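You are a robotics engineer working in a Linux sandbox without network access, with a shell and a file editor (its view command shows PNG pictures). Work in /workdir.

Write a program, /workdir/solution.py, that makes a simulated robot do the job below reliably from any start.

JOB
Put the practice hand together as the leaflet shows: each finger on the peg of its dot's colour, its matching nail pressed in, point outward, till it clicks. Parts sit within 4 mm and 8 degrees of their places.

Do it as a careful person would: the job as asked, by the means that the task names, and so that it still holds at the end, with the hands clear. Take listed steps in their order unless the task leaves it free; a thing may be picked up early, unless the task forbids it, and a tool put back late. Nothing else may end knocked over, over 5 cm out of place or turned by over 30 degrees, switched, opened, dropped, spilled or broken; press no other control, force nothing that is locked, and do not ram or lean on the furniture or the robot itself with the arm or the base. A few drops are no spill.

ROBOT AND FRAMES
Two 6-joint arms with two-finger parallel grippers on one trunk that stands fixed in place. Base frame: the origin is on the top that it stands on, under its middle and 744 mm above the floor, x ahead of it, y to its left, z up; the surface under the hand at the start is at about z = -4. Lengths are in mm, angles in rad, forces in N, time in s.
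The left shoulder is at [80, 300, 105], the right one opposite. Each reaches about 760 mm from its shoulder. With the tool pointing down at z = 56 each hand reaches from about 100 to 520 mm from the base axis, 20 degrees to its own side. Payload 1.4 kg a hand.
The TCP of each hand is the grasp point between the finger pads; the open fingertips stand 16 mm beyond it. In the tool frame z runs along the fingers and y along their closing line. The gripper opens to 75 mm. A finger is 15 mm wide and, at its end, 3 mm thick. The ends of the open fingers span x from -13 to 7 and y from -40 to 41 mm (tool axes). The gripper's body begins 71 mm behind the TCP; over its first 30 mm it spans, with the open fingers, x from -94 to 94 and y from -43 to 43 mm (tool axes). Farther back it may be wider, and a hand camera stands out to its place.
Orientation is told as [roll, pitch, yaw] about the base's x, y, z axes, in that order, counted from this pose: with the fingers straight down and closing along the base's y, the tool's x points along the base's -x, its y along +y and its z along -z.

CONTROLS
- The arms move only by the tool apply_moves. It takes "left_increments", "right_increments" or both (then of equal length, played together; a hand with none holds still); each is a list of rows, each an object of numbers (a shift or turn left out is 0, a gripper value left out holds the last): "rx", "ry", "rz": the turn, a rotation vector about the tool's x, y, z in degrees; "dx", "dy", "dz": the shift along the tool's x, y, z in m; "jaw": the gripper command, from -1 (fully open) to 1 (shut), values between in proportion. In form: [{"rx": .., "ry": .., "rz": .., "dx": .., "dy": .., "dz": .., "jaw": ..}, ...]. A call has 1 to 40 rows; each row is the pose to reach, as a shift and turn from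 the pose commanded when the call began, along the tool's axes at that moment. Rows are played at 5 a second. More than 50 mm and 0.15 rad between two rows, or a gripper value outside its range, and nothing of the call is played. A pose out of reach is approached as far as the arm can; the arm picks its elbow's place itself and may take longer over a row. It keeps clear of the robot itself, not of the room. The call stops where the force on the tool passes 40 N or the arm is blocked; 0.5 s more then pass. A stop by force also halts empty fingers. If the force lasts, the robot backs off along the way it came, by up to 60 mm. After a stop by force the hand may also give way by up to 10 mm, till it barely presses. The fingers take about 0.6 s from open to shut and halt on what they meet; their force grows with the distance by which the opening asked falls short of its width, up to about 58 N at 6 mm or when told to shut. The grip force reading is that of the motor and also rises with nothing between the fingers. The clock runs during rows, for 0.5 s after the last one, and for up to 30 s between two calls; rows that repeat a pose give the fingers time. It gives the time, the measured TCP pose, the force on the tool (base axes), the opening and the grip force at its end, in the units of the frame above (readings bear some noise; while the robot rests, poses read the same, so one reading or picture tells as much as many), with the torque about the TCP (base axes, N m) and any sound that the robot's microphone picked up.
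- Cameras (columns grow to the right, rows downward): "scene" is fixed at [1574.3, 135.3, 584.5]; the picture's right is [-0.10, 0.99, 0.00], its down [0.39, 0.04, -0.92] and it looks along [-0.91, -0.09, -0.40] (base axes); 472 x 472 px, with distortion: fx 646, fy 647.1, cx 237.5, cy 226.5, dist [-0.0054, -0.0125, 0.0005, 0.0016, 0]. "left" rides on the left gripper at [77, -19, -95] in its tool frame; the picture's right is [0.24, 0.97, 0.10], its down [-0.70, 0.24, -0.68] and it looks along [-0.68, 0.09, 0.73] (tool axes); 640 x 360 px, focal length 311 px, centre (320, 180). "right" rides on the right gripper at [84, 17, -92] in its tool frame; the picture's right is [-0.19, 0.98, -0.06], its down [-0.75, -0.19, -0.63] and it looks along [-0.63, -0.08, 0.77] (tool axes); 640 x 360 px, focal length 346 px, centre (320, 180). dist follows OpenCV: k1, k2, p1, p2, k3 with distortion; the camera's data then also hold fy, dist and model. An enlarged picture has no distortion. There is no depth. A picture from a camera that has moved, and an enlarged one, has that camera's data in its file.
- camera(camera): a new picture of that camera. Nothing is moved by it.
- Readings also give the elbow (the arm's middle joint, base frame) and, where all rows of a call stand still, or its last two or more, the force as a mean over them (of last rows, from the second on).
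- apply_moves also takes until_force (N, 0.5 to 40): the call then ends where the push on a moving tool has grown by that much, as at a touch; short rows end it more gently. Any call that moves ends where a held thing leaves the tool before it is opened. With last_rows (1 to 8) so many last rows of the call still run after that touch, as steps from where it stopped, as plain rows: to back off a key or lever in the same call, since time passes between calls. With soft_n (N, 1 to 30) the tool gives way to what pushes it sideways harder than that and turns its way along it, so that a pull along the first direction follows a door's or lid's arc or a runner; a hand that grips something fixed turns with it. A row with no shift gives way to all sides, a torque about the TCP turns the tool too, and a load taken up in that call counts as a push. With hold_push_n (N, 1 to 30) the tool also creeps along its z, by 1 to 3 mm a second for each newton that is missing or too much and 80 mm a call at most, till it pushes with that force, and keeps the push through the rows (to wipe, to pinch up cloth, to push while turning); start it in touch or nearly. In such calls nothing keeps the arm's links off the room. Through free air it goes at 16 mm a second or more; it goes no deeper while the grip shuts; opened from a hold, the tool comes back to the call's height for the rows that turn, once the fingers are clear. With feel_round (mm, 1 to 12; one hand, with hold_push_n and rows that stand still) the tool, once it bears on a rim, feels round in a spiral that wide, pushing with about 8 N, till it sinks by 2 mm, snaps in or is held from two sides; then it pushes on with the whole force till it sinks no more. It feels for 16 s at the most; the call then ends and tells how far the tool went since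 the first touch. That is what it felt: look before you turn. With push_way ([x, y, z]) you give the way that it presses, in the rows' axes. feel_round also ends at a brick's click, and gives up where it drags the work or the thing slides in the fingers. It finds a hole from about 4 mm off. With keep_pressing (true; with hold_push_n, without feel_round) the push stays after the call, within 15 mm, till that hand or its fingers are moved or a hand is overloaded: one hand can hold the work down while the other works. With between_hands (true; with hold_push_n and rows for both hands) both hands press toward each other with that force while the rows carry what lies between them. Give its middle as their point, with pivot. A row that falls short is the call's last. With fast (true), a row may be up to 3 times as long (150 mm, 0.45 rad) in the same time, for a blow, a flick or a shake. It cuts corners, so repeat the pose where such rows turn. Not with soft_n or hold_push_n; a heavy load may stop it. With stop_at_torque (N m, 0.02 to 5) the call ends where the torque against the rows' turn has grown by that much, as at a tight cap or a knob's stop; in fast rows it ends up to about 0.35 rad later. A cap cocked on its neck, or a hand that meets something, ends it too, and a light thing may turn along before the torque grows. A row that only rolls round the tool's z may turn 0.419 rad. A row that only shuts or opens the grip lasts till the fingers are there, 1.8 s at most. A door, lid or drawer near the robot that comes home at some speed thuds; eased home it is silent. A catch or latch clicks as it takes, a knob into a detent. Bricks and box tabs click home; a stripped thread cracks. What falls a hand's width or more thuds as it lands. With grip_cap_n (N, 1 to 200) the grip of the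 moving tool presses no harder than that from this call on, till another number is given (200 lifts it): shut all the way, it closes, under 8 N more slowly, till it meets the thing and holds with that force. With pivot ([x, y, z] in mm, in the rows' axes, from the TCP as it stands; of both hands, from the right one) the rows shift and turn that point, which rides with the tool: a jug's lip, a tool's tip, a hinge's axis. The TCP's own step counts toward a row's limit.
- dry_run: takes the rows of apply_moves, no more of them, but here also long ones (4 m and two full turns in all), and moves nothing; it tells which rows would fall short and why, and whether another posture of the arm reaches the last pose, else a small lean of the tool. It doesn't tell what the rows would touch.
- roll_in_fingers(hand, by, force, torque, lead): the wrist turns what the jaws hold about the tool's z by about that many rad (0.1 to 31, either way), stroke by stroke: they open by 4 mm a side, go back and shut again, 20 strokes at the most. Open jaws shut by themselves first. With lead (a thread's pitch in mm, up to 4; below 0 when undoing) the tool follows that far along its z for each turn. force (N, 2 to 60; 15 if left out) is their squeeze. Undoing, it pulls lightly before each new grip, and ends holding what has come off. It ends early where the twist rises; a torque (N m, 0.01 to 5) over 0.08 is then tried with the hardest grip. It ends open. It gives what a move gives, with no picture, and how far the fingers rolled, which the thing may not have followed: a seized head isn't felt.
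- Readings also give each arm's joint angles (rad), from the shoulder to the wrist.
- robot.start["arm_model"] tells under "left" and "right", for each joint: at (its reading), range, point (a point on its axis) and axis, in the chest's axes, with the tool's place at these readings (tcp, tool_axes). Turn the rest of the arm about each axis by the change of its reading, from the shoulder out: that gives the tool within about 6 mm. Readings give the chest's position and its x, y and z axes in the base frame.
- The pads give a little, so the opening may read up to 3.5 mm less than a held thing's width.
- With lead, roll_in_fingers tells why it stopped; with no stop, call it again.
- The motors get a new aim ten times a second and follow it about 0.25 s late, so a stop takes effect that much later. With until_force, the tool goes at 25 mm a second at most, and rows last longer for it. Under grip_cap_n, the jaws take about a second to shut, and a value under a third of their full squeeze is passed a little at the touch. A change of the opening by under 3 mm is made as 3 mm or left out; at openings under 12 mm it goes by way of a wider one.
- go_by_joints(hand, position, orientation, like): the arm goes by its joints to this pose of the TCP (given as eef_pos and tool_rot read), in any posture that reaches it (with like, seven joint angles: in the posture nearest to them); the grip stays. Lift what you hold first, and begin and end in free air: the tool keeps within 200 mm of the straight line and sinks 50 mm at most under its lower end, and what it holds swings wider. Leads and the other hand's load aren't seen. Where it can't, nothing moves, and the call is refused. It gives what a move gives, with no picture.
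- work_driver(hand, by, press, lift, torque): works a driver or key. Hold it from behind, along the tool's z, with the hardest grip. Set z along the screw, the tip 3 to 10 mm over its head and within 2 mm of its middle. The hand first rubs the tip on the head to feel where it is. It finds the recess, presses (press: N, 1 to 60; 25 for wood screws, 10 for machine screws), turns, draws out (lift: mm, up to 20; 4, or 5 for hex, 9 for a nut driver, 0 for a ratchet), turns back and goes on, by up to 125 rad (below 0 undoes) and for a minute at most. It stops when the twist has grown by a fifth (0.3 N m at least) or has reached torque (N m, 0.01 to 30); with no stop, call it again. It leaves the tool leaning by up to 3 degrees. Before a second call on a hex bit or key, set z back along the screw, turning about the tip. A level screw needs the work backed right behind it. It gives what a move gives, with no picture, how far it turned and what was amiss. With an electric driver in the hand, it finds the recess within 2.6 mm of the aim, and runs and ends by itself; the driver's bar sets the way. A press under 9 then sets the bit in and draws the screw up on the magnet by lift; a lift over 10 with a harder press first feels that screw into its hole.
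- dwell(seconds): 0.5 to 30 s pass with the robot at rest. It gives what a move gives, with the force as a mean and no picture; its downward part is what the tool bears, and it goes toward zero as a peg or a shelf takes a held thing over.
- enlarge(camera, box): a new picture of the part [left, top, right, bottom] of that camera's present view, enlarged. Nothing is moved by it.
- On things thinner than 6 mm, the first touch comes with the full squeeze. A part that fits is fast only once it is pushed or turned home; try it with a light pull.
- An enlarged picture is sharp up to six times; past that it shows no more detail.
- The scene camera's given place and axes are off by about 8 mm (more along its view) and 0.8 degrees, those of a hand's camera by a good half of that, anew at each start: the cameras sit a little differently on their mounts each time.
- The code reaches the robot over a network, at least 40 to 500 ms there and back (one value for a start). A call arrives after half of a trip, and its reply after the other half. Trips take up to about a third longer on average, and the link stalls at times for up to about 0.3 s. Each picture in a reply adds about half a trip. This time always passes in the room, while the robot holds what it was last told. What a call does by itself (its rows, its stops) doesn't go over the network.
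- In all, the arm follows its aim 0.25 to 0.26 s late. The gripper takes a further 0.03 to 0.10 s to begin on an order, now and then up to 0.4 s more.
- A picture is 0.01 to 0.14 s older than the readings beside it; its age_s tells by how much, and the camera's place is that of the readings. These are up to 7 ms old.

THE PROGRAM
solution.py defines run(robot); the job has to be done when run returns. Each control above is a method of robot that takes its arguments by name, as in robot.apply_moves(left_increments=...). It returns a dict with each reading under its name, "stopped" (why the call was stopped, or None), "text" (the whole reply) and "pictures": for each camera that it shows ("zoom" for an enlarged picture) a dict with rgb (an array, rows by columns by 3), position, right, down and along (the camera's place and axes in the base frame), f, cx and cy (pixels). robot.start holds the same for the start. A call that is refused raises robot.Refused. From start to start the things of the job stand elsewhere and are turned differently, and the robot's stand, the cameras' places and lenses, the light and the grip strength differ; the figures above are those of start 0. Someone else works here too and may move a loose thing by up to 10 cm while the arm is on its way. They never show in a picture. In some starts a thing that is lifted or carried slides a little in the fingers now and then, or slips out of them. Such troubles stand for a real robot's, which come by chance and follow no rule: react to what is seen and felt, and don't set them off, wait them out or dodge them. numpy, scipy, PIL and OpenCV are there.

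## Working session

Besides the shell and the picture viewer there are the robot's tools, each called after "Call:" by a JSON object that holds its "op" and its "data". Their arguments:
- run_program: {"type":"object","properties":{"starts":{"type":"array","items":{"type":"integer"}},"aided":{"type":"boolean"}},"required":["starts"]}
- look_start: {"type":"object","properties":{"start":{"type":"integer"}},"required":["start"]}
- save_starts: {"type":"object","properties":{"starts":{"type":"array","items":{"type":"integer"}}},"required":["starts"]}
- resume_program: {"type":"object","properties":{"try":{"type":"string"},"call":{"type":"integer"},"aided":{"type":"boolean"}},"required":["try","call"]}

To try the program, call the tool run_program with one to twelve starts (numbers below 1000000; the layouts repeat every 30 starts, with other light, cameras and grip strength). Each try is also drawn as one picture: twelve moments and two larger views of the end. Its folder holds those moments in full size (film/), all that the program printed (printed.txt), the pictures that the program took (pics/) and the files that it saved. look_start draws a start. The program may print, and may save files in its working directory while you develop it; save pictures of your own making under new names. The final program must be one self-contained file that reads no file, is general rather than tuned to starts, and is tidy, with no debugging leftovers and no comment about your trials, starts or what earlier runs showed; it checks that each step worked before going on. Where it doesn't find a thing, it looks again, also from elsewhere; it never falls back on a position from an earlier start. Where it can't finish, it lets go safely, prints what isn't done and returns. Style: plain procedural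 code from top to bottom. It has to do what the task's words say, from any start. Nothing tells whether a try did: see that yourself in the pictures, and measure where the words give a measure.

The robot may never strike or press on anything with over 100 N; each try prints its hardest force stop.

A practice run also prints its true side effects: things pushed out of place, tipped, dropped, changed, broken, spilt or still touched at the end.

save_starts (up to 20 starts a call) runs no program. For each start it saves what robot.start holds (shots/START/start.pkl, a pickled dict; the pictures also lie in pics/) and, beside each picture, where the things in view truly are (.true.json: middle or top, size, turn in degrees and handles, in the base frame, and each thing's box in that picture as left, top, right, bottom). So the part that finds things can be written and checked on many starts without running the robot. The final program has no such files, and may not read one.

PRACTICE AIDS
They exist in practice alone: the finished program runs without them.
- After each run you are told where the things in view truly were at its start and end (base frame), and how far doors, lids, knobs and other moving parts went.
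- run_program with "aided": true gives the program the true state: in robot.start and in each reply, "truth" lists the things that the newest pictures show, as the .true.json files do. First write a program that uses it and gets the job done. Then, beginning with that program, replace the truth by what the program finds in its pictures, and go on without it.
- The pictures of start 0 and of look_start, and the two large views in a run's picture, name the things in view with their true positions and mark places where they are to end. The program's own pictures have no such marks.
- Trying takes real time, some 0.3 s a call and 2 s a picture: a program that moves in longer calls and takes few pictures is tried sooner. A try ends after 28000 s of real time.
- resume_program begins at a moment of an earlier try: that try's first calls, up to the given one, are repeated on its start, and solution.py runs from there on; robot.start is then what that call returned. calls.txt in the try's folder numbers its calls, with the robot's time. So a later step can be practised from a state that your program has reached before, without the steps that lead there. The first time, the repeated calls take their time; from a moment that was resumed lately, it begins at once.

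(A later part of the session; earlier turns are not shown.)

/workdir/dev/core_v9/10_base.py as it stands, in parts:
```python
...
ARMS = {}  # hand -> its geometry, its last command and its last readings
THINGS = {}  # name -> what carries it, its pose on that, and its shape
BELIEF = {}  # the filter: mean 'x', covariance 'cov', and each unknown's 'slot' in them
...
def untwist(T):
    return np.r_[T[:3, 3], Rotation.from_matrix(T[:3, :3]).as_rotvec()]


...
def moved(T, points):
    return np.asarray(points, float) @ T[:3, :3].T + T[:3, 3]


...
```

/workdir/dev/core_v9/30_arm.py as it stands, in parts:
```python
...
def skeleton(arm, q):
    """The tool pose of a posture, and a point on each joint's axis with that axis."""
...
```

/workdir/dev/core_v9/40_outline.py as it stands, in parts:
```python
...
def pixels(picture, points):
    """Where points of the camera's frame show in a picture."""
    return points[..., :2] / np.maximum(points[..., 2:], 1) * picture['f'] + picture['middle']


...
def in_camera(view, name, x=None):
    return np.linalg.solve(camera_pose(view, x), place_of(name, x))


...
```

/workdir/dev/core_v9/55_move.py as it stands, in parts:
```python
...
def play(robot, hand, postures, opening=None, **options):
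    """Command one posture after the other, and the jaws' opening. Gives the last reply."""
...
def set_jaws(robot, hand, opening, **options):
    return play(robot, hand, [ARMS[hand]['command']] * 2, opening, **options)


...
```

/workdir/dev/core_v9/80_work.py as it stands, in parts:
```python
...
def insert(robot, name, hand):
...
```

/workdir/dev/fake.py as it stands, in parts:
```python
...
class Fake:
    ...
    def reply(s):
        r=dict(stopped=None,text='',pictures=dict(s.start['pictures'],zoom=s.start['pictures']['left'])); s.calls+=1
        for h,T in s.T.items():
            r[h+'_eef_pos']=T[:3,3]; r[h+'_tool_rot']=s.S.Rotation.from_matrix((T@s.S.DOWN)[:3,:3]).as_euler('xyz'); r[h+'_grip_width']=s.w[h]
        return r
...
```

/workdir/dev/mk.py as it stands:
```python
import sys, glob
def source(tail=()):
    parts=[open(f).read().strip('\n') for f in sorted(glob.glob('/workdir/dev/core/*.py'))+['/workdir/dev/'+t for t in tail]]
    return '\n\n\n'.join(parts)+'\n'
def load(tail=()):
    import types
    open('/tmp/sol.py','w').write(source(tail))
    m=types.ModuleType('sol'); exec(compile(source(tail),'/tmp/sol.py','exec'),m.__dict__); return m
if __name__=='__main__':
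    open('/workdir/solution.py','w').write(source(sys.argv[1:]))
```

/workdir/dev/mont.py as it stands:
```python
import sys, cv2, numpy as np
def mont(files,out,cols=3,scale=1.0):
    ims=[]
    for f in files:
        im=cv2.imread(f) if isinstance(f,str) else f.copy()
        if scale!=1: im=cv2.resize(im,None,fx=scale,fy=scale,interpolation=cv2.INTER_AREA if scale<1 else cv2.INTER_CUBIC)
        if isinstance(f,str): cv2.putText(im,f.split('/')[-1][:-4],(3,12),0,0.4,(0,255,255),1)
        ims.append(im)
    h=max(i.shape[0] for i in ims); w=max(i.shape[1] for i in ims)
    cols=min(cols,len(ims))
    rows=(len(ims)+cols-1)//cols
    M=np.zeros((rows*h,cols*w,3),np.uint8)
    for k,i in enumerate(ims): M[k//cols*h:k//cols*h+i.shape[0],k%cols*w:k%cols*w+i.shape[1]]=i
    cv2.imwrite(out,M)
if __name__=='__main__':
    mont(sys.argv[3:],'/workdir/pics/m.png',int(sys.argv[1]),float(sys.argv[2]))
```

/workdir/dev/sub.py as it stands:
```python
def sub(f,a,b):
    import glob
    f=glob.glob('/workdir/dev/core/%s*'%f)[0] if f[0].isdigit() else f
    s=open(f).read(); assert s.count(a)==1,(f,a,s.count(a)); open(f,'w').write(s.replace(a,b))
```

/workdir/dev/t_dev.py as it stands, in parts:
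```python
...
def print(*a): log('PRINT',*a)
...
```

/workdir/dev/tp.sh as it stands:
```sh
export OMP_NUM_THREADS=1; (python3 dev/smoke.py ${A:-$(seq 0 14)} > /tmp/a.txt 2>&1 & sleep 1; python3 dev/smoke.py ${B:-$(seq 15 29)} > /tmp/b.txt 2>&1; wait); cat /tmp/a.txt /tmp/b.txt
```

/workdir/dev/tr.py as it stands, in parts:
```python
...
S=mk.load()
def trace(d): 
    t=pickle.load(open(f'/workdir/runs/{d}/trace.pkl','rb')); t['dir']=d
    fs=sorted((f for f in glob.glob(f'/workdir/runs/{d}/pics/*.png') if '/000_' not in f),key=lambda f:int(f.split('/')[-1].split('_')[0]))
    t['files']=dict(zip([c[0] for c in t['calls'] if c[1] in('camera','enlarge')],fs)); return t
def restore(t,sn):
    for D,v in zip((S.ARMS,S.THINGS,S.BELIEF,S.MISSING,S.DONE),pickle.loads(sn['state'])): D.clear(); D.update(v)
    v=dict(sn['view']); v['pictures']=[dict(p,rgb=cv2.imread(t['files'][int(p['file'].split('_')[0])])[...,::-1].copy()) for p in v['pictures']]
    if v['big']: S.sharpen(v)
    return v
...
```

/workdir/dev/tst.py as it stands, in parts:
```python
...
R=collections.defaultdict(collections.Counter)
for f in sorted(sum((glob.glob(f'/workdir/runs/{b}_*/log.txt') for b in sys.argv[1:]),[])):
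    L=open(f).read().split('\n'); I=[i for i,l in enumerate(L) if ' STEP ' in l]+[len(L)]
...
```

```bash
cd /workdir && cat dev/core/45_search.py
```

```text
# ---------------------------------------------------------------- finding things by their colours

ALIKE = {'jaw': 'black', 'dim': 'black', 'white': 'grey', 'slot': 'skin'}
KIND = np.array([PAINTS.index(ALIKE.get(paint, paint)) for paint in PAINTS])
VIVID, HIDDEN = [PAINTS.index(colour) for colour in COLOURS], len(PAINTS)
DULL = [PAINTS.index(paint) for paint in ('table', 'black', 'jaw', 'grey', 'dim', 'white')]
ON_TABLE, FALLEN = [60, 60, .2, .002, .002, .3], [60, 60, .5, .05, .1, .3]  # how unsure a new find's pose is
FLOORS = {None: 0.0, 'board': PLATE_TOP, 'holder': 5.1}  # what a part may lie on, and its height
# A thing is looked for at patches of one paint: their middles on the thing, and their areas in mm2.
MARKS = {'board': [(-14, 57, 35)], 'holder': [(0, 0, 5)], 'leaflet': [on_leaflet(126, 70), on_leaflet(-20, 70)]}
AREAS = {'board': (3000, 20000), 'holder': (5000, 30000), 'leaflet': (400, 8000),
         'finger': (500, 6000), 'nail': (60, 1200)}


def sharpen(view):
    """Join a view's enlarged pictures into one large picture with the colours of the whole."""
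    whole = view['pictures'][0]
    large = dict(f=3 * whole['f'], middle=3 * whole['middle'] + 1, size=3 * whole['size'])
    rgb = cv2.resize(whole['rgb'], None, fx=3, fy=3)
    large['rgb'] = rgb.copy()
    for tile in view['pictures'][1:]:
        zoom = large['f'] / tile['f']
        paste = np.c_[zoom * np.eye(2), large['middle'] - zoom * tile['middle']]
        part, cover = (cv2.warpAffine(image, paste, rgb.shape[1::-1])
                       for image in (tile['rgb'], np.full(tile['rgb'].shape[:2], 255, np.uint8)))
        part, inside = part[cover == 255], cover == 255
        large['rgb'][inside] = np.minimum(part * np.median((rgb[inside] + 1.0) / (part + 1.0), axis=0), 255)
    view['pictures'] = [large]
    view['kinds'] = kinds_seen(view)
    return view


def nearest_tone(tone, known):
    return np.argmax(tone @ known.T - (known ** 2).sum(1) / 2, axis=-1)


def kinds_seen(view):
    """The kind of paint that each pixel shows, in the light that the table tells. The jaws hide some.

    Colours are told by their hue, which holds in shade too, and dull paints also by their brightness.
    """
    picture = view['pictures'][0]
    tone = tones(cv2.GaussianBlur(picture['rgb'], (0, 0), 1.0))
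    some, table = tone[::8, ::8].reshape(-1, 3), TONE[0]
    for _ in range(4):
        table = np.average(some, 0, np.exp(-(((some - table) / [.1, .07, .3]) ** 2).sum(1)) + 1e-9)
    glossy = tones(np.array([PAINT[colour] for colour in COLOURS]) * 0.8 + 62)
    known = np.vstack([TONE, glossy]) + np.float32((table - TONE[0]) * [.5, .3, 1])
    known[0] = table
    kinds = np.r_[KIND, VIVID][nearest_tone(tone[..., :2], known[:, :2])]
    kinds = np.where(np.isin(kinds, DULL), KIND[DULL][nearest_tone(tone, known[DULL])], kinds)
    return blot_out(view, kinds.astype(np.uint8), HANDS, KIND)


def blot_out(view, kinds, names, which, border=1):
    """A copy of a view's kinds of paint in which the pieces of some kinds of these things are hidden."""
    picture, cover = view['pictures'][0], np.zeros_like(kinds)
    for _, piece, _, uv, depth in pieces_shown(picture, scene_of(view, names)):
        if KIND[piece['paint']] in which:
            hull = cv2.convexHull(np.clip(uv, -20000, 20000).astype(np.int32))
            cv2.fillConvexPoly(cover, hull, 1)
            cv2.polylines(cover, [hull], True, 1, int(2 * border * picture['f'] / max(depth.mean(), 100)) + 1)
    return np.where((cover > 0) & np.isin(kinds, which), HIDDEN, kinds).astype(np.uint8)


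def kinds_at(view, uv):
    return cv2.remap(view['kinds'], uv.astype(np.float32), None, cv2.INTER_NEAREST, borderValue=HIDDEN)


def overview(robot, hand):
    """A view that is sharp all over, for finding things."""
    view = take_view(robot, hand)
    measure(view, [hand])
    size = view['pictures'][0]['size']
    for tile in itertools.product((1, 3, 5), repeat=2):
        enlarge(robot, view, size * tile / 6, size[1] / 6)
    return sharpen(view)


def telling(name, kinds):
    """The kinds of paint as they count for finding a thing: to a part, black and grey are just ground."""
    return kinds * ~np.isin(kinds, [PAINTS.index('black'), PAINTS.index('grey')]) if name in PARTS else kinds


def pattern(name, lie):
    """Points on and around a thing that lies like this, seen from above, and their kinds of paint."""
    lens, above = dict(f=2000, middle=np.full(2, 500), size=np.full(2, 1000)), DOWN @ at(z=-2000)
    bodies = [(SHAPES[name][0], above @ lie)]
    bodies += [(SHAPES[other][0], above @ lie @ np.linalg.solve(place_of(name), place_of(other)))
               for other in riders(name) if other != name]
    corners = pixels(lens, moved(above @ lie, corners_of(name)))
    step = max(np.ptp(corners, axis=0).max() / 90, 1)
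    grid = np.stack(np.meshgrid(*map(np.arange, corners.min(0) - 12 * step, corners.max(0) + 12 * step, [step] * 2)), -1)
    paint, owner, depth = first_hits(lens, grid.reshape(-1, 2), pieces_shown(lens, bodies))
    points = moved(np.linalg.inv(above), rays(lens, grid.reshape(-1, 2)) * np.minimum(depth, 2000)[:, None])
    away = cv2.distanceTransform((owner < 0).astype(np.uint8).reshape(grid.shape[:2]), cv2.DIST_L2, 3).ravel()
    kinds = telling(name, KIND[paint])
    groups = np.where(np.isin(kinds, VIVID), VIVID[0], kinds)
    usable = (owner >= 0) | ((away > 5 / step) & (away < 5 / step + 5) & (name != 'leaflet'))
    members = [np.flatnonzero(usable & (groups == group)) for group in np.unique(groups)]
    picks = [CHANCE.choice(group, 80) for group in members if len(group) * step ** 2 > 40]
    return points[picks, :], kinds[np.array(picks)]


def likeness(view, points, kinds, spots):
    """How well a pattern fits a view at each of some spots: x, y, z, yaw and size."""
    flat = (points[..., 0] + 1j * points[..., 1]).ravel() * np.exp(1j * spots[:, 3:4])
    world = np.stack([flat.real, flat.imag, points[..., 2].ravel() + 0 * flat.real], -1) * spots[:, None, 4:]
    uv = pixels(view['pictures'][0], moved(np.linalg.inv(camera_pose(view)), world + spots[:, None, :3]))
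    seen = kinds_at(view, uv).reshape(-1, *kinds.shape)
    shares = (seen == kinds).mean(2) / np.maximum((seen != HIDDEN).mean(2), 0.6)
    return (shares + 0.05).prod(1) ** (1 / len(kinds)) - 0.05


def blobs(view, name, kind, areas):
    """The patches of a kind of paint that may be this thing: their pixel and what lies under them."""
    picture, camera = view['pictures'][0], camera_pose(view)
    mask = cv2.morphologyEx((view['kinds'] == kind).astype(np.uint8), cv2.MORPH_OPEN, np.ones((3, 3)))
    _, _, stats, middles = cv2.connectedComponentsWithStats(mask)
    fall = np.maximum(-rays(picture, middles) @ camera[2, :3], 0.01)
    area = stats[:, cv2.CC_STAT_AREA] * (camera[2, 3] / picture['f']) ** 2 / fall ** 3
    middles = middles[(area > areas[0]) & (area < areas[1])]
    large = [other for other in THINGS if other not in PARTS and name in PARTS]
    plates = [(pieces[:1], T) for pieces, T in scene_of(view, large)]
    under = [(large + [None])[owner] for owner in first_hits(picture, middles, pieces_shown(picture, plates))[1]]
    return [(middle, floor) for middle, floor in zip(middles, under) if floor in FLOORS]


def best_spot(view, model, spots, spread):
    """Breed spots from those where a pattern fits best. Gives the best one and how well it fits."""
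    for shrink in (1, 1, 1, 0.8, 0.6, 0.4, 0.3, 0.2, 0):
        scores = likeness(view, *model, spots)
        best = spots[np.argsort(-scores)[:5]]
        spots = np.vstack([best, CHANCE.normal(np.repeat(best, 20, axis=0), spread * shrink)])
        if scores.max() < 0.5 - 0.4 * shrink:
            break
    return best[0], scores.max()


def lies(name, parent):
    """The poses in which a thing may rest on a top, or lean on what stands there, the usual one first."""
    if name not in PARTS:
        return [np.eye(4)]
    if name.endswith('finger'):
        tumbles = [turn(1, quarters * np.pi / 2) for quarters in range(4)]
    else:
        tumbles = [turn(0, 0.26)] + [turn(1, roll) for roll in (np.pi, 0.72, -0.72, np.pi / 2, -np.pi / 2)]
        tumbles += [turn(0, pitch) for pitch in (0.6, 0.95, -0.5) if parent]
    rests = [at(z=-moved(T, skin_of(name))[:, 2].min()) @ T for T in tumbles]
    return [at(z=STAND_FLOOR - FLOORS[parent])] * (parent == 'holder') + rests


def likely_places(view, name, fallen):
    """Where a view may show a thing, the likeliest first: what it lies on, its pose, and how unsure that is."""
    colour, sort = name.split()[0], name.split()[-1]
    camera, size = camera_pose(view), size_of(name)
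    spread = np.array([4, 4, 0, 0.1, 0.01] if name in PARTS else [14, 14, 0, 0.1, 0.02])
    kind = PAINTS.index({'nail': colour, 'holder': 'grey'}.get(sort, 'skin'))
    view = dict(view, kinds=telling(name, view['kinds']))
    if fallen:
        known = [other for other in THINGS if not MISSING.keys() & carriers(other)]
        view['kinds'] = blot_out(view, view['kinds'], known, [kind, PAINTS.index('skin')], 2)
    patches, places = blobs(view, name, kind, AREAS[sort]), []
    for parent in dict.fromkeys(floor for _, floor in patches):
        for number, lie in enumerate(lies(name, parent)[:None if fallen else 1]):
            model, marks = pattern(name, lie), moved(lie, MARKS.get(name) or [middle_of(name)])
            doubt = np.multiply(FALLEN, [1, 1, 6, 3, 3, 1]) if fallen and parent else FALLEN if number else ON_TABLE
            for middle in (middle for middle, floor in patches if floor == parent):
                way, spots = camera[:3, :3] @ rays(view['pictures'][0], middle[None])[0], []
                for mark, yaw in itertools.product(marks, np.arange(36) * np.pi / 18):
                    mark = moved(at(z=FLOORS[parent], yaw=yaw), mark) * size
                    x, y, _ = camera[:3, 3] + way * (mark[2] - camera[2, 3]) / way[2] - mark
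                    if name != 'leaflet' or np.sin(np.arctan2(y, x) - yaw) > 0.3:  # it faces the robot
                        spots.append([x, y, FLOORS[parent] * size, yaw, size])
                spot, score = best_spot(view, model, np.array(spots), spread)
                for flip in (0, np.pi) if name in PARTS else (0,):
                    T = at(*spot[:4]) @ scaled(size) @ at(*marks[0], flip) @ at(*-marks[0]) @ lie
                    places.append((score, parent, T, doubt))
    least = 0.45 if fallen else 0.7 if name == 'holder' else 0.58
    places = [place for place in places if place[0] > least and np.linalg.norm(place[2][:3, 3]) < 950]
    places.sort(key=lambda place: -place[0])
    places = [place[1:] for place in places[:20 if fallen else 6]]
    return places_in_seat(name) + places if fallen and seat_of(name)[0] in THINGS else places


def places_in_seat(name):
    """How a part may stand in its seat: home, proud of it, or tipped over its front rim."""
    return [(seat_of(name)[0], seat_pose(name) @ at(z=z) @ turn(0, pitch) @ scaled(size_of(name)),
             [.5, 10 * tilt, 2, tilt, tilt / 2, .03])
            for z, pitch, tilt in ((0, 0, .04), (3, 0.1, .15), (5, 0.55, .15), (6, 0.9, .15))]


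def places_leaning(name):
    """How a part may lie where it is believed, if something holds it rolled to one side."""
    parent, middle, skin = THINGS[name]['parent'], middle_of(name), skin_of(name)
    poses = [place_of(name) @ at(*middle) @ turn(1, roll) @ at(*-middle) for roll in (0, -0.45, 0.45, -0.9, 0.9)]
    poses = [at(z=FLOORS[parent] * size_of(name) - moved(T, skin)[:, 2].min()) @ T for T in poses]
    return [(parent, T, [4, 4, 1, .1, .25, .1]) for T in poses]


def places_in_jaws(name):
    """How a held part may sit now: as believed, or squared up between the jaws, by its width or its height."""
    hand, local = THINGS[name]['parent'], local_pose(name)
    middle, along = moved(local, middle_of(name) * size_of(name) + 2.5 * UP * name.endswith('nail')), local[:3, 1]
    pivot = middle + along * (along @ ((0, 0, 11) - middle))
    poses = [local]
    for axis in np.vstack([local[:3, ::2].T, -local[:3, ::2].T]):
        if axis[1] > 0.3:
            square = unit(np.cross(axis, (0, 1, 0)) + 1e-9) * np.arccos(min(axis[1], 1))
            poses += [twist([*pivot * (1, 0, 1), 0, swing, 0]) @ twist([0, 0, 0, *square]) @ at(*-pivot) @ local
                      for swing in (0, -0.35, 0.35)]
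    slid = [(hand, place_of(hand) @ T @ scaled(size_of(name)), [4, .7, 4, .1, .15, .08]) for T in poses]
    return [(hand, place_of(name), None)] + slid


def paints_on(view, name, x):
    """The paints that a thing should show at pixels all over it, and the kinds of paint seen there."""
    picture, bodies = view['pictures'][0], scene_of(view, dict.fromkeys([name, *THINGS]), x)
    corners = pixels(picture, moved(bodies[0][1], corners_of(name)))
    uv = np.stack(np.meshgrid(*np.linspace(corners.min(0), corners.max(0), 90).T), -1)
    shown = pieces_shown(picture, bodies if name in PARTS else bodies[:1])
    paint, owner, _ = first_hits(picture, uv.reshape(-1, 2), shown)
    return paint[owner == 0], kinds_at(view, uv).ravel()[owner == 0]


def buried(view, name, x):
    """Would a nail's shell lie inside of something?"""
    room = dict(surroundings(view['hand'], [name, 'holder', *MISSING]), floor=-np.inf)
    shell = moved(place_of(name, x), SHAPES[name][0][0]['corners'])
    return gap(room, np.c_[shell, np.zeros(len(shell))]) < -2.5


def misfit(view, name, x):
    """How much of a part shows the wrong colour, or inf if it cannot be there or what shows is another thing.

    The holder has to show most of its nails, and a finger its own dot or, rolled over, its whole body.
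    """
    paint, seen = paints_on(view, name, x)
    if name not in PARTS:
        shows = [(seen == PAINTS.index(colour)).sum() > 15 for colour in COLOURS
                 if THINGS.get(colour + ' nail', dict(parent='holder'))['parent'] == name == 'holder']
        return np.inf if sum(shows) < len(shows) / 2 else 0
    colour, finger = PAINTS.index(name.split()[0]), name.endswith('finger')
    own, foreign = seen == colour, np.isin(seen, VIVID) & (seen != colour)
    wrong = (own != (paint == colour)) * (5 if finger else 2) + 10 * foreign
    upright = rigid(place_of(name, x))[2, 2] > 0.8
    wrong[seen == HIDDEN] = 4 * (finger and not upright)
    share = wrong.sum() / max((seen != HIDDEN).sum(), 1)
    another = own.sum() < foreign.sum() + 20 if upright else share > 0.3
    return np.inf if (another if finger else buried(view, name, x)) else share


def choose(view, name, places):
    """Fit a thing to a view from each of some places, and believe the best fit if it is good enough.

    A place without a spread refines the present belief. A later place has to fit clearly better.
    """
    belief, things = dict(BELIEF), dict(THINGS)
    best = -np.inf, belief, things
    for parent, T, spread in places:
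        BELIEF.update(x=belief['x'].copy(), cov=belief['cov'].copy())
        local = rigid(np.linalg.solve(place_of(parent), T) if parent else T)
        if spread is not None:
            put(name, parent, local, spread)
        guess = BELIEF['x'].copy()
        guess[BELIEF['slot'][name]] = untwist(np.linalg.solve(THINGS[name]['local'], local))
        x, cov, shares = fit(view, [name], 5 if name in PARTS else 20, guess)
        share = shares.get(name, 0) - 0.05 * (spread is not None)
        wrong = 0 if parent in HANDS else misfit(view, name, x)
        if share > enough(name) and share - wrong > best[0] + 0.01:
            best = share - wrong, dict(x=x, cov=cov), dict(THINGS)
        THINGS.clear()
        THINGS.update(things)
    BELIEF.update(best[1])
    THINGS.update(best[2])
    return best[2] is not things


def find(view, name):
    """Look for a thing all over a view. A part that has gone missing may lie any way up."""
    if name in MISSING:
        fallen = name in PARTS and (name in THINGS or MISSING[name] > 3)
        return choose(view, name, likely_places(view, name, fallen))
    places = [(None, place_of(name), None)] * (name == 'holder')
    for parent, T, spread in likely_places(view, name, False):
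        shifts = np.linalg.norm(moved(T - place_of(name), corners_of(name)), axis=1)
        unmoved = parent == THINGS[name]['parent'] and shifts.max() < doubt_of(view, name) + 3
        if np.linalg.norm((T - place_of(name))[:3, 3]) < 250:
            places.append((parent, T, None if unmoved else spread))
    return choose(view, name, places)
```

```bash
cd /workdir && cat dev/core/50_room.py dev/core/55_move.py dev/core/70_look.py
```

```text
# ---------------------------------------------------------------- keeping clear

TALLEST = 285  # till the leaflet is found, the hands stay above this height
GRIPPER = np.array([(x, y, -85, 16) for x in (-80, -55, -30, -5) for y in (-30, 0, 30)]
                   + [(-44, 0, -120, 38), (-44, 0, -165, 42)])  # balls: x, y, z, radius
ROUGH_HAND = np.vstack([GRIPPER, (0, 0, -25, 50), (70, 0, -100, 45)])


def jaw_points(opening):
    """Points on both faces of both jaws, closest together at the tips."""
    cuts = jaw_cuts(opening)
    share = np.interp(np.linspace(0, 1, 15) ** 1.7 * 82, JAW_TIP - cuts[0, :, 0, 2], range(len(JAW)))
    low, part = share.astype(int), (share % 1)[:, None, None]
    cuts = cuts[:, low] * (1 - part) + cuts[:, low + 1] * part
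    return np.linspace(cuts[:, :, ::2], cuts[:, :, 1::2], 7).reshape(-1, 3)


@functools.lru_cache(None)
def corners_of(name):
    return np.vstack([piece['corners'] for piece in SHAPES[name][1]])


@functools.lru_cache(None)
def skin_of(name):
    return np.unique(np.vstack([piece['corners'] for piece in SHAPES[name][0]]), axis=0)


def seat_pose(name):
    parent, local = seat_of(name)
    return rigid(place_of(parent) @ local)


def middle_of(name):
    return (corners_of(name).min(0) + corners_of(name).max(0)) / 2


def centre_of(name):
    return moved(place_of(name), middle_of(name))


def held_by(hand):
    return next((name for name in THINGS if THINGS[name]['parent'] == hand), None)


def hand_balls(hand, opening):
    """Balls that fill a hand, in the tool frame."""
    points, stalk = jaw_points(opening), np.linspace(ARMS[hand]['mount'][:3, 3], (-10, 0, -135), 5)
    heels = [(-85, side * (opening / 2 + 15), -62, 20) for side in (-1, 1)]
    return np.vstack([np.c_[points, np.maximum(-0.2 * points[:, 2] - 1, 0)], np.c_[stalk, [19] * 5], heels, GRIPPER])


def present_balls(hand):
    """Balls that fill a hand as it is now, and the part that it holds."""
    name, balls = held_by(hand), hand_balls(hand, ARMS[hand]['opening'])
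    if name is None:
        return balls
    skin = moved(local_pose(name), skin_of(name) * size_of(name))
    return np.vstack([balls, np.c_[skin, np.zeros(len(skin))]])


def placed(T, balls):
    return np.c_[moved(T, balls[:, :3]), balls[:, 3]]


def apart(balls, others):
    return (cdist(balls[:, :3], others[:, :3]) - balls[:, 3:] - others[:, 3]).min()


def arm_balls(hand, q, balls, first=2):
    """The balls of a hand and of its arm from a joint outward, in the world."""
    tool, points, _ = true_skeleton(hand, q)
    links = np.linspace(points[first:4], points[first + 1:5], 6)[2:].reshape(-1, 3)
    return np.vstack([placed(tool, balls), (*points[2], 50), np.c_[links, [45] * len(links)]])


def surroundings(hand, without=(), parked=True):
    """What a hand has to keep clear of: the faces of convex pieces, and the other arm's balls."""
    fixed = [block((50, 50, 0), (42, 42, 75)), block((29, 29, 0), (29, 29, 1000))]
    for arm in ARMS.values():
        foot = arm['foot'] * [1, 1, 0]
        fixed += [block((42, 105, 0), (42, 105, 30)) + foot, block((50, 50, 0), (50, 50, 150)) + foot]
    if 'leaflet' in THINGS:  # it stands with its back to a wall
        fixed.append(moved(place_of('leaflet') @ at(0, 285), block((1000, 200, 0), (1000, 200, 1000))))
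    faces = [solid(corners, 'black')['faces'] for corners in fixed]
    for name in THINGS:
        if name not in without and carriers(name)[-1] not in HANDS:
            T = place_of(name)
            faces += [piece['faces'] @ np.linalg.inv(T) * np.linalg.norm(T[:3, 0]) for piece in SHAPES[name][1]]
    other = other_hand(hand)
    balls = arm_balls(other, ARMS[other]['rest' if parked else 'q'], ROUGH_HAND, 1)
    starts = np.cumsum([0] + [len(piece) for piece in faces[:-1]])
    return dict(faces=np.vstack(faces), starts=starts, balls=balls, floor=BELIEF['floor'])


def gap(room, balls):
    """The least distance from some balls to the surroundings."""
    heights = room['faces'][:, :3] @ balls[:, :3].T + room['faces'][:, 3:]
    gaps = np.vstack([np.maximum.reduceat(heights, room['starts']), balls[:, 2] - room['floor']])
    return min((gaps - balls[:, 3]).min(), apart(room['balls'], balls) - 25)


def clearance(hand, q, room, balls):
    return min(gap(room, arm_balls(hand, q, balls)), outreach(ARMS[hand], q) - 70)


def beyond_work(balls):
    """How far some balls stand out of the part of the table that the robot and the things take up."""
    taken = [arm['foot'][:2] + (x, y) for arm in ARMS.values() for x in (-40, 400) for y in (-40, 40)]
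    sides = ConvexHull(taken + BELIEF['table']).equations
    return (balls[:, :2] @ sides[:, :2].T + sides[:, 2] + balls[:, 3:]).max()


def between(hand, a, b, length=34.0, angle=0.125):
    """Postures from a to b, so close that the tool goes no more than a length and an angle."""
    tools = [skeleton(ARMS[hand], q)[0] for q in np.linspace(a, b, 9)]
    count = 8 * np.max([how_far(A, B) / (length, angle) for A, B in zip(tools, tools[1:])])
    return list(np.linspace(a, b, int(count) + 2)[1:])


def route(hand, goal):
    """The corners of a free way through the joints to a posture."""
    arm, room, balls = ARMS[hand], surroundings(hand, parked=False), present_balls(hand)
    ends = [arm['q'], goal]
    tools = [true_skeleton(hand, q)[0] for q in ends]
    gaps = [clearance(hand, q, room, balls) for q in ends]
    ways = [[]]
    for lift in (25, 60, 110):
        over = [reach(hand, at(z=lift) @ tool) for tool in tools]
        ways += [way for way in (over[:1], over[1:], over) if all(q is not None for q in way)]
    for lift in (0.2, 0.45, 0.8):
        over = [np.maximum(q - [0, lift, 0, 0, 0, 0], arm['range'][:, 0] + 0.05) for q in ends]
        ways += [over[:1], over[1:], over]
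    ways += [[np.r_[q[0], arm['rest'][1:4], q[4:]] for q in ends], [arm['rest']]]
    for spread in np.linspace(0.15, 0.7, 400):
        near = np.linspace(*ends, 5)[[1, 3]] + CHANCE.normal(0, spread, (2, 6))
        ways.append(list(np.clip(near, arm['range'][:, 0] + 0.05, arm['range'][:, 1] - 0.05)))
    for wanted in (20, 8):
        for way in ways:
            corners = [ends[0]] + way + [goal]
            steps = (q for a, b in zip(corners, corners[1:]) for q in between(hand, a, b, 14, 0.1))
            if all(clearance(hand, q, room, balls) >= min(wanted, *(
                    g - 1 + 1.5 * wanted * abs(q - end).max() for g, end in zip(gaps, ends))) for q in steps):
                return corners[1:]
    raise RuntimeError('no free way for the %s hand' % hand)


def best_posture(hand, costs, *arguments):
    """Search at random for the posture whose costs add up to the least. Gives it and that sum."""
    arm = ARMS[hand]
    (low, high), best, least = (arm['range'] + [0.08, -0.08]).T, arm['q'], np.inf
    seeds = np.vstack([CHANCE.normal(arm['rest'], [.8, .15, .2, .2, .4, 1.5], (500, 6)),
                       CHANCE.uniform(low, high, (1500, 6))])
    nearer = (CHANCE.normal(best, spread) for spread in np.geomspace(0.5, 0.02, 1500))
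    for q in itertools.chain(seeds, nearer):
        q = np.clip(q, low, high)
        if outreach(arm, q) < 130:
            continue
        for total in itertools.accumulate(costs(hand, q, *arguments)):
            if total >= least:
                break
        else:
            best, least = q, total
    return best, least
# ---------------------------------------------------------------- moving

STIFFNESS = np.array([80.0, 80, 80, 10, 10, 10])  # N m per rad of each joint
LAG = np.array([0, 0.004, 0.005, -0.0055, 0, 0])  # rad by which each joint mostly rests short
EMPTY = 1.0  # shut jaws that read less hold nothing


def listen(reply):
    SOUNDS.extend(re.findall('snap|pop', str(reply.get('heard'))))
    return reply


def note(reply):
    for hand, arm in ARMS.items():
        arm.update(q=posture(arm, read_tool(reply, hand), stretch=True), opening=reply[hand + '_grip_width'])
    return listen(reply)


def take_command(robot, hand):
    """Rows count from the arm's command. Where the robot may have changed that, make it the present pose."""
    arm = ARMS[hand]
    tool, command = (skeleton(arm, arm[key])[0] @ DOWN for key in ('q', 'command'))
    if arm['halted'] or (how_far(command, tool) > (9, 0.022)).any():
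        arm.update(command=arm['q'], halted=False)
        note(robot.go_by_joints(hand=hand, position=tool[:3, 3].tolist(),
                                orientation=Rotation.from_matrix(tool[:3, :3]).as_euler('xyz').tolist()))


def play(robot, hand, postures, opening=None, **options):
    """Command one posture after the other, and the jaws' opening. Gives the last reply."""
    arm = ARMS[hand]
    for first in range(0, len(postures), 24):
        back, rows = np.linalg.inv(skeleton(arm, arm['command'])[0]), []
        for q in postures[first:first + 24]:
            d = untwist(back @ skeleton(arm, q)[0])
            rows.append(dict(zip(('dx', 'dy', 'dz', 'rx', 'ry', 'rz'), np.r_[d[:3] / 1000, np.degrees(d[3:])].tolist())))
            if opening is not None:
                rows[-1]['jaw'] = float(1 - 2 * opening / 75)
        reply = note(robot.apply_moves(**{hand + '_increments': rows}, **options))
        arm['command'] = q
        if reply['stopped'] or opening is None and 'out of reach' in reply['text']:
            arm.update(command=arm['q'], halted=True)
            raise RuntimeError('the %s arm stopped: %s' % (hand, reply['stopped'] or 'out of reach'))
    return reply


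def go(robot, hand, goal):
    """Go to a posture by a free way."""
    postures = [ARMS[hand]['command']]
    for corner in route(hand, goal):
        postures += between(hand, postures[-1], corner) + [corner]
    play(robot, hand, postures[1:])


def park(robot, hand):
    if abs(ARMS[hand]['q'] - ARMS[hand]['rest']).max() > 0.1:
        go(robot, hand, ARMS[hand]['rest'])


def travel(robot, hand, goal):
    park(robot, other_hand(hand))
    go(robot, hand, goal)


def set_jaws(robot, hand, opening, **options):
    return play(robot, hand, [ARMS[hand]['command']] * 2, opening, **options)


def read_arms(start):
    for hand, outward in zip(HANDS, (0.2, -0.2)):
        rest = np.array([outward, -0.25, 0.95, 1.55, 0, 0])
        ARMS[hand] = describe_arm(start, hand)
        ARMS[hand].update(rest=rest, command=rest, lag=LAG, way_out=None, halted=False, sightings=0)
    note(start)


def raise_arms(robot):
    """Let each camera see its own jaws, and raise its arm in an upright plane."""
    for hand, arm in ARMS.items():
        measure(take_view(robot, hand), [hand])
        set_jaws(robot, hand, 18)
        high = np.r_[arm['q'][0], arm['rest'][1:]]
        play(robot, hand, between(hand, arm['command'], high) + between(hand, high, arm['rest']))
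# ---------------------------------------------------------------- looking

SPOTS = np.array([(x, y, 0.0) for x in range(-20, 821, 40) for y in range(-640, 641, 40)])  # all within reach


def close_view(robot, hand, places):
    """A view from where the hand is, sharpest around some places."""
    view = take_view(robot, hand)
    enlarge_on(robot, view, places, 12)
    return view


def outline_of(name):
    return moved(place_of(name), corners_of(name))


def nearest_hand(place):
    return min(HANDS, key=lambda hand: np.linalg.norm(ARMS[hand]['foot'] - place))


def overlooked(view, camera):
    """How likely a thing at each spot is to be overlooked in a view from this camera pose."""
    seen = (SPOTS - camera[:3, 3]) @ camera[:3, :3]
    hidden = kinds_at(view, pixels(view['pictures'][0], seen)[None])[0] == HIDDEN
    return np.where(hidden, 1, np.minimum(0.35 + (np.linalg.norm(seen, axis=1) / 1000) ** 4, 1))


def left_to_see(near, radius):
    """Each spot's share of what is left to see in the neighbourhood of a place."""
    weights = BELIEF['unseen'] / (1 + (np.linalg.norm(SPOTS - near, axis=1) / radius) ** 6)
    return weights / weights.sum()


def lookout(near):
    """The spot at which to look next. It counts as partly seen from now on, even if it cannot be seen."""
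    around = cdist(SPOTS, SPOTS) < 150
    best = np.argmax(around @ left_to_see(near, 255))
    BELIEF['unseen'][around[best]] *= 0.9
    return SPOTS[best]


def view_costs(hand, q, target, distance, blank, weights, here, room, balls):
    tool = skeleton(ARMS[hand], q)[0]
    yield 5 * max(tool[2, 2] + 0.1, 0)
    camera = tool @ ARMS[hand]['mount']
    sight = target - camera[:3, 3]
    yield 8 * (1 - unit(sight) @ camera[:3, :3] @ [0, -0.14, 0.99]) + 2 * (1 + unit(sight)[2])
    yield 5 * np.log(np.linalg.norm(sight) / distance) ** 2 + (np.linalg.norm(camera[:3, 3] - here) < distance / 4)
    yield 0.05 * abs(q - ARMS[hand]['q']).max() + 0.1 * q[4] ** 2 + 2.5 * weights @ overlooked(blank, camera)
    body, line = arm_balls(hand, q, balls), np.c_[np.linspace(camera[:3, 3], target, 20), np.zeros(20)]
    yield not BELIEF['floor'] and gap(room, line[:14]) < 5
    yield 0 if gap(room, body) > 25 and beyond_work(body) < 100 else np.inf


def vantage(hand, target, distance):
    """A new posture from which the hand's camera looks past the jaws and down at a place as well as it can."""
    blank = dict(hand=hand, pictures=[ARMS[hand]['lens']])
    blank['kinds'] = blot_out(blank, np.zeros(ARMS[hand]['lens']['size'][::-1], np.uint8), [hand], KIND, 7)
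    weights, here = left_to_see(target, distance / 3), (place_of(hand) @ ARMS[hand]['mount'])[:3, 3]
    return best_posture(hand, view_costs, target, distance, blank, weights, here,
                        surroundings(hand), present_balls(hand))[0]


def look_around(robot, hand, target, distance, names):
    """Look at a place from a new side. Gives the names of the things that were seen."""
    if not held_by(hand) and ARMS[hand]['opening'] < 70 and not BELIEF['floor']:
        set_jaws(robot, hand, 75)
    travel(robot, hand, vantage(hand, np.array(target, float), distance))
    view, seen = overview(robot, hand), []
    BELIEF['unseen'] *= overlooked(view, camera_pose(view))
    for name in names:
        if carriers(name)[-1] in HANDS:
            continue
        least = 0.85 if name == 'holder' else None  # its long sides also fit where it is shifted along them
        if (name not in MISSING and doubt_of(view, name) < 12 and measure(view, [name], least)
                or (name in MISSING or name not in DONE) and find(view, name)):
            seen.append(name)
            ARMS[hand]['sightings'] += 1
            if MISSING.pop(name, None) is not None:
                front = corners_of(name)[:, 1] < (0 if name == 'leaflet' else np.inf)
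                BELIEF['table'] += list(outline_of(name)[front, :2])
    return seen


def survey(robot):
    """Find the things from high above, then let each arm take its bearings on the board."""
    wanted = NAMES[:-len(COLOURS)]
    for hand in sorted(HANDS * 2) * 4:
        complete = all(name in THINGS for name in wanted)
        if ARMS[hand]['sightings'] < 4 or not complete:
            target = place_of('board')[:3, 3] if complete else lookout((360, ARMS[hand]['foot'][1] / 3, 0))
            attempt(robot, look_around, hand, target, 520, wanted)
    if 'board' not in THINGS:
        raise RuntimeError('the board is nowhere to be seen')
    BELIEF['floor'] = 0
    for hand, distance in itertools.product(HANDS[::-1], (340, 260)):
        BELIEF['unseen'][:] = 1
        attempt(robot, look_around, hand, place_of('board')[:3, 3], distance, wanted)


def miss(name, why='the %s is not where it was'):
    MISSING.setdefault(name, 0)
    raise RuntimeError(why % name)


def look_for(robot, name):
    """Look once more for a missing thing: first where it was believed, then ever farther around that."""
    count, clues = MISSING[name], [name] + ['holder'] * name.endswith('nail') + ['board']
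    last = next(place_of(other)[:3, 3] for other in clues if other in THINGS)
    if count == 0:
        BELIEF['unseen'][:] = 1
    if count == 3 and 'holder' in clues:
        MISSING.setdefault('holder', 0)
    MISSING[name] += 1
    target = last if count < 3 else lookout(last)
    hand = nearest_hand(CHANCE.normal(target, 100 * min(count, 2)))
    names = sorted(NAMES, key=lambda other: other in PARTS and other in MISSING)
    look_around(robot, hand, target, (260, 340, 220, 400)[count % 4], names)
```

```bash
cd /workdir && awk 'length>120{print FILENAME": "FNR": "length}' dev/core/*.py; python3 - <<'E'
import sys,re,ast,collections
sys.path.insert(0,'/workdir/dev')
from mk import source
s=source(); t=ast.parse(s)
words=collections.Counter(re.findall(r'[A-Za-z_]\w*',s))
top=[n.name for n in t.body if isinstance(n,ast.FunctionDef)]+[x.id for n in t.body if isinstance(n,ast.Assign) for g in n.targets for x in ast.walk(g) if isinstance(x,ast.Name)]
print('unused',[n for n in top if words[n]<2]); print('dups',[n for n,c in collections.Counter(top).items() if c>1])
for f in t.body:
    if isinstance(f,ast.FunctionDef):
        loads={x.id for x in ast.walk(f) if isinstance(x,ast.Name) and isinstance(x.ctx,ast.Load)}
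        stores={x.id for x in ast.walk(f) if isinstance(x,ast.Name) and isinstance(x.ctx,ast.Store)}|{a.arg for a in f.args.args}
        u=stores-loads-{'_'}; sh=stores&set(top)
        if u or sh: print(f.name,'unused',u,'shadows',sh)
print(len(s.split('\n')), [w for w in('truth','open','pickle','TODO','debug','trial') if words[w]])
E
grep -n "options\|= play\|= set_jaws\|return play" dev/core/*.py; sed -n 1,25p dev/tv.py
```

```text
dev/core/45_search.py: 93: 121
dev/core/55_move.py: 36: 121
unused []
dups []
posture unused set() shadows {'span'}
outline unused set() shadows {'run'}
edges unused set() shadows {'span'}
fit unused set() shadows {'span'}
1854 ['open']
dev/core/55_move.py:29:def play(robot, hand, postures, opening=None, **options):
dev/core/55_move.py:39:        reply = note(robot.apply_moves(**{hand + '_increments': rows}, **options))
dev/core/55_move.py:65:def set_jaws(robot, hand, opening, **options):
dev/core/55_move.py:66:    return play(robot, hand, [ARMS[hand]['command']] * 2, opening, **options)
# overlays after the fit: tv.py RUN:n ...
import sys,os
from tr import *
if os.path.exists('/workdir/pics/m.png'): os.remove('/workdir/pics/m.png')
ims=[]
for a in sys.argv[1:]:
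    d,n=a.split(':'); t=trace(d); sn=snap(t,int(n)); v=restore(t,sn); names=sn['args'][0]
    x,cov,sh=S.fit(v,names,min(max(S.doubt_of(v,k) for k in names),25)); S.BELIEF['x']=x; print(a,{k:round(float(s),2) for k,s in sh.items()})
    ims.append(viz.overlay(S,v,names,1))
mont(ims,'/workdir/pics/m.png',2 if len(ims)<5 else 3,1 if len(ims)<5 else .8)
```

```bash
cd /workdir/dev && python3 - <<'E'
from sub import sub
import re
sub('10',"# name -> what carries it, its pose on that, and its shape","# name -> what carries it, and its pose on that")
sub('45',"""    grid = np.stack(np.meshgrid(*map(np.arange, corners.min(0) - 12 * step, corners.max(0) + 12 * step, [step] * 2)), -1)
""","""    low, high = corners.min(0) - 12 * step, corners.max(0) + 12 * step
    grid = np.stack(np.meshgrid(*map(np.arange, low, high, (step, step))), -1)
""")
sub('55','''def play(robot, hand, postures, opening=None, **options):
    """Command one posture after the other, and the jaws' opening. Gives the last reply."""''','''def play(robot, hand, postures, opening=None):
    """Command one posture after the other, and the jaws' opening."""''')
sub('55',"""            d = untwist(back @ skeleton(arm, q)[0])
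            rows.append(dict(zip(('dx', 'dy', 'dz', 'rx', 'ry', 'rz'), np.r_[d[:3] / 1000, np.degrees(d[3:])].tolist())))
""","""            shift, rotation = untwist(back @ skeleton(arm, q)[0]).reshape(2, 3)
            numbers = np.r_[shift / 1000, np.degrees(rotation)].tolist()
            rows.append(dict(zip(('dx', 'dy', 'dz', 'rx', 'ry', 'rz'), numbers)))
""")
sub('55',"rows}, **options))","rows}))")
sub('55',"""or 'out of reach'))
    return reply
""","""or 'out of reach'))
""")
sub('55',"""def set_jaws(robot, hand, opening, **options):
    return play(robot, hand, [ARMS[hand]['command']] * 2, opening, **options)""","""def set_jaws(robot, hand, opening):
    play(robot, hand, [ARMS[hand]['command']] * 2, opening)""")
# local names that shadow functions
def rename(file,func,old,new):
    import glob
    f=glob.glob(f'core/{file}_*.py')[0]; s=open(f).read()
    m=re.search(r'^def %s\(.*?(?=^def |^[A-Z#@]|\Z)'%func,s,re.S|re.M)
    s=s[:m.start()]+re.sub(r'\b%s\b'%old,new,m[0])+s[m.end():]; open(f,'w').write(s)
rename('30','posture','span','chord')
rename('40','outline','run','edge')
rename('40','edges','span','scan')
rename('40','fit','span','scan')
E
cd /workdir; awk 'length>120{print FILENAME": "FNR": "length}' dev/core/*.py; diff <(cat dev/core_v9/*.py) <(cat dev/core/*.py) | grep '^>' | cut -c1-130; sed -n 1,40p dev/tr.py
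```

```text
> THINGS = {}  # name -> what carries it, and its pose on that
>     chord = np.hypot(r, z)
>         chord = np.clip(chord, abs(upper - fore) + 0.01, upper + fore - 0.01)
>     if not abs(upper - fore) < chord < upper + fore:
>     shoulder = np.arctan2(r, z) - np.arccos((upper ** 2 + chord ** 2 - fore ** 2) / (2 * upper * chord))
>     elbow = np.pi - np.arccos((upper ** 2 + fore ** 2 - chord ** 2) / (2 * upper * fore))
>         edge = uv[j] - uv[i]
>                           uv[i] + share[:, None] * edge, edge[:, ::-1] * [1, -1] / length[side, None],
> def edges(soft, rows, scan):
>     steps, each = np.arange(-scan - 4, scan + 5), np.arange(len(rows))
>     best = np.argmax(fall * (1 - 0.4 * (steps[4:-4] / scan) ** 2), axis=1)
>     offset = best - scan + peak - 3 + np.clip(0.5 * (a - c) / np.minimum(a - 2 * b + c, -1e-6), -1, 1)
>     strength = fall[each, best] * (best > 0) * (best < 2 * scan)
>                 scan = int(np.clip(np.median(np.maximum(width * zoom, 2.5 * noise)), 3, 90))
>                 offset, clear = edges(soft, rows, scan)
>                 weight /= (1 + (offset / np.maximum(1.5 * noise, 0.5 * scan * (width > 0.5))) ** 2) ** 2
>     low, high = corners.min(0) - 12 * step, corners.max(0) + 12 * step
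>     grid = np.stack(np.meshgrid(*map(np.arange, low, high, (step, step))), -1)
> def play(robot, hand, postures, opening=None):
>     """Command one posture after the other, and the jaws' opening."""
>             shift, rotation = untwist(back @ skeleton(arm, q)[0]).reshape(2, 3)
>             numbers = np.r_[shift / 1000, np.degrees(rotation)].tolist()
>             rows.append(dict(zip(('dx', 'dy', 'dz', 'rx', 'ry', 'rz'), numbers)))
>         reply = note(robot.apply_moves(**{hand + '_increments': rows}))
> def set_jaws(robot, hand, opening):
>     play(robot, hand, [ARMS[hand]['command']] * 2, opening)
import mk,pickle,cv2,glob,numpy as np,viz
from mont import mont
np.set_printoptions(precision=2,suppress=True,linewidth=200)
S=mk.load()
def trace(d): 
    t=pickle.load(open(f'/workdir/runs/{d}/trace.pkl','rb')); t['dir']=d
    fs=sorted((f for f in glob.glob(f'/workdir/runs/{d}/pics/*.png') if '/000_' not in f),key=lambda f:int(f.split('/')[-1].split('_')[0]))
    t['files']=dict(zip([c[0] for c in t['calls'] if c[1] in('camera','enlarge')],fs)); return t
def restore(t,sn):
    for D,v in zip((S.ARMS,S.THINGS,S.BELIEF,S.MISSING,S.DONE),pickle.loads(sn['state'])): D.clear(); D.update(v)
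    v=dict(sn['view']); v['pictures']=[dict(p,rgb=cv2.imread(t['files'][int(p['file'].split('_')[0])])[...,::-1].copy()) for p in v['pictures']]
    if v['big']: S.sharpen(v)
    return v
def snap(t,n,k=0): return [s for s in t['snaps'] if s['n']==n and s['kind']!='plan'][k]
if __name__=='__main__':
    import sys; t=trace(sys.argv[1]); ims=[]
    for n in map(int,sys.argv[3:]):
        sn=snap(t,n); v=restore(t,sn)
        if v['big']: ims.append(cv2.resize(viz.overlay(S,v,list(S.THINGS)),(640,360),interpolation=cv2.INTER_AREA)); continue
        names,a,k=sn['args']; print(n,S.measure(v,names,*a,**k)); ims+=[viz.overlay(S,v,names,j) for j in range(len(v['pictures']))]
    mont(ims,'/workdir/pics/m.png',2 if len(ims)<5 else 4,float(sys.argv[2]))
```

```bash
cd /workdir/dev && cat > /tmp/lf.py <<'E'
import sys; sys.path.insert(0,'/workdir/dev')
from tr import *
ims=[]
for d in sorted(sum((glob.glob(f'/workdir/runs/{b}_*') for b in sys.argv[1:]),[])):
    d=d.split('/')[-1]; t=trace(d); best=(0,None)
    X,Z=np.meshgrid(np.linspace(-210,210,420),np.linspace(265,0,265))
    P=np.stack([X,Z*np.tan(np.pi/6)-99,Z],-1)
    for sn in t['snaps']:
        if sn['kind']=='plan' or not sn['view']['big']: continue
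        for D,v in zip((S.ARMS,S.THINGS,S.BELIEF,S.MISSING,S.DONE),pickle.loads(sn['state'])): D.clear(); D.update(v)
        if 'leaflet' not in S.THINGS: continue
        v=sn['view']; T=S.in_camera(v,'leaflet'); uv=S.pixels(v['pictures'][0],S.moved(T,P[::20,::20]))
        ins=((uv>0)&(uv<(640,260))).all(-1).mean(); ar=cv2.contourArea(cv2.convexHull(np.clip(uv.reshape(-1,2),0,(640,360)).astype(np.float32)))
        sc=ins**4*ar
        if sc>best[0]: best=(sc,sn)
    if best[1] is None: continue
    v=restore(t,best[1]); uv=S.pixels(v['pictures'][0],S.moved(S.in_camera(v,'leaflet'),P))
    im=cv2.remap(v['pictures'][0]['rgb'],uv.astype(np.float32),None,cv2.INTER_AREA)[...,::-1].copy()
    cv2.putText(im,d[4:],(4,16),0,.55,(0,0,255),2); ims.append(im)
while len(ims)%4: ims.append(ims[0]*0)
cv2.imwrite('/workdir/pics/lf.png',np.vstack([np.hstack(ims[i:i+4]) for i in range(0,len(ims),4)]))
E
python3 /tmp/lf.py 035
```

```text
(no output)
```

View /workdir/pics/lf.png

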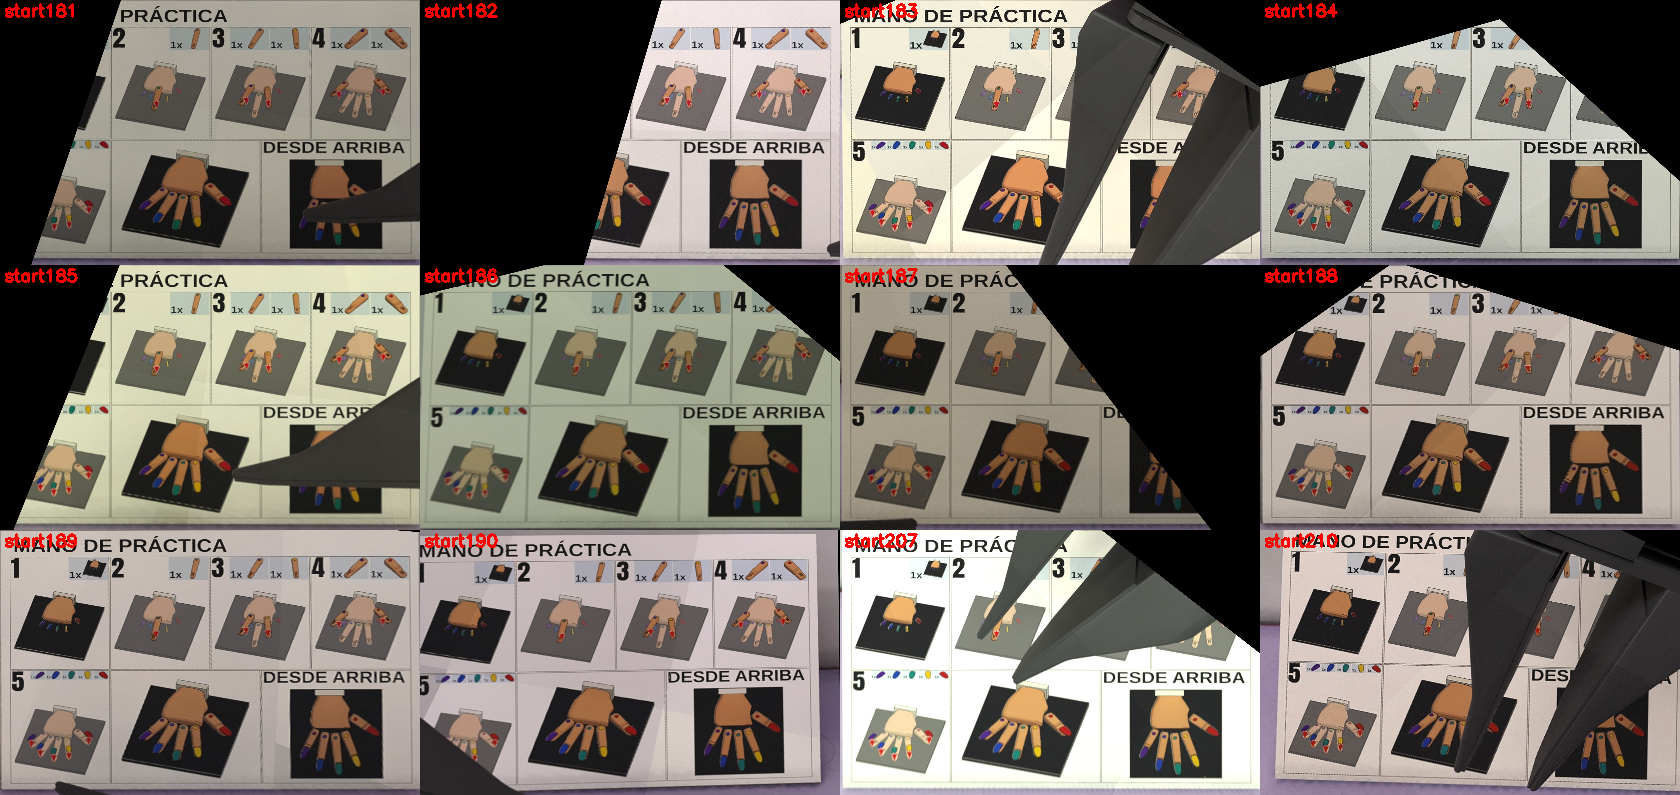

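```bash
cd /workdir && python3 dev/mk.py t_rec.py t_dev.py && bash dev/tp.sh 2>&1 | tail -5 | cut -c1-200; python3 dev/mk.py t_rec.py t_dev.py; wc -l solution.py; df -h /workdir | tail -1
```

```text
25 L   R   L   L   LR  R   R   R   R   R   435 7s []
26 R   L   LL  LL  L   L   R   R   L   R   465 8s []
27 RR  RR  RR  LR  R   L   R   R   R   R   519 10s []
28 L   L   L   LL  L   L   R   R   L   L   435 8s []
29 L   L   L   L   LL  R   R   R   R   R   434 7s []
1942 solution.py
/dev/vda        252G   24G   59G  29% /
```

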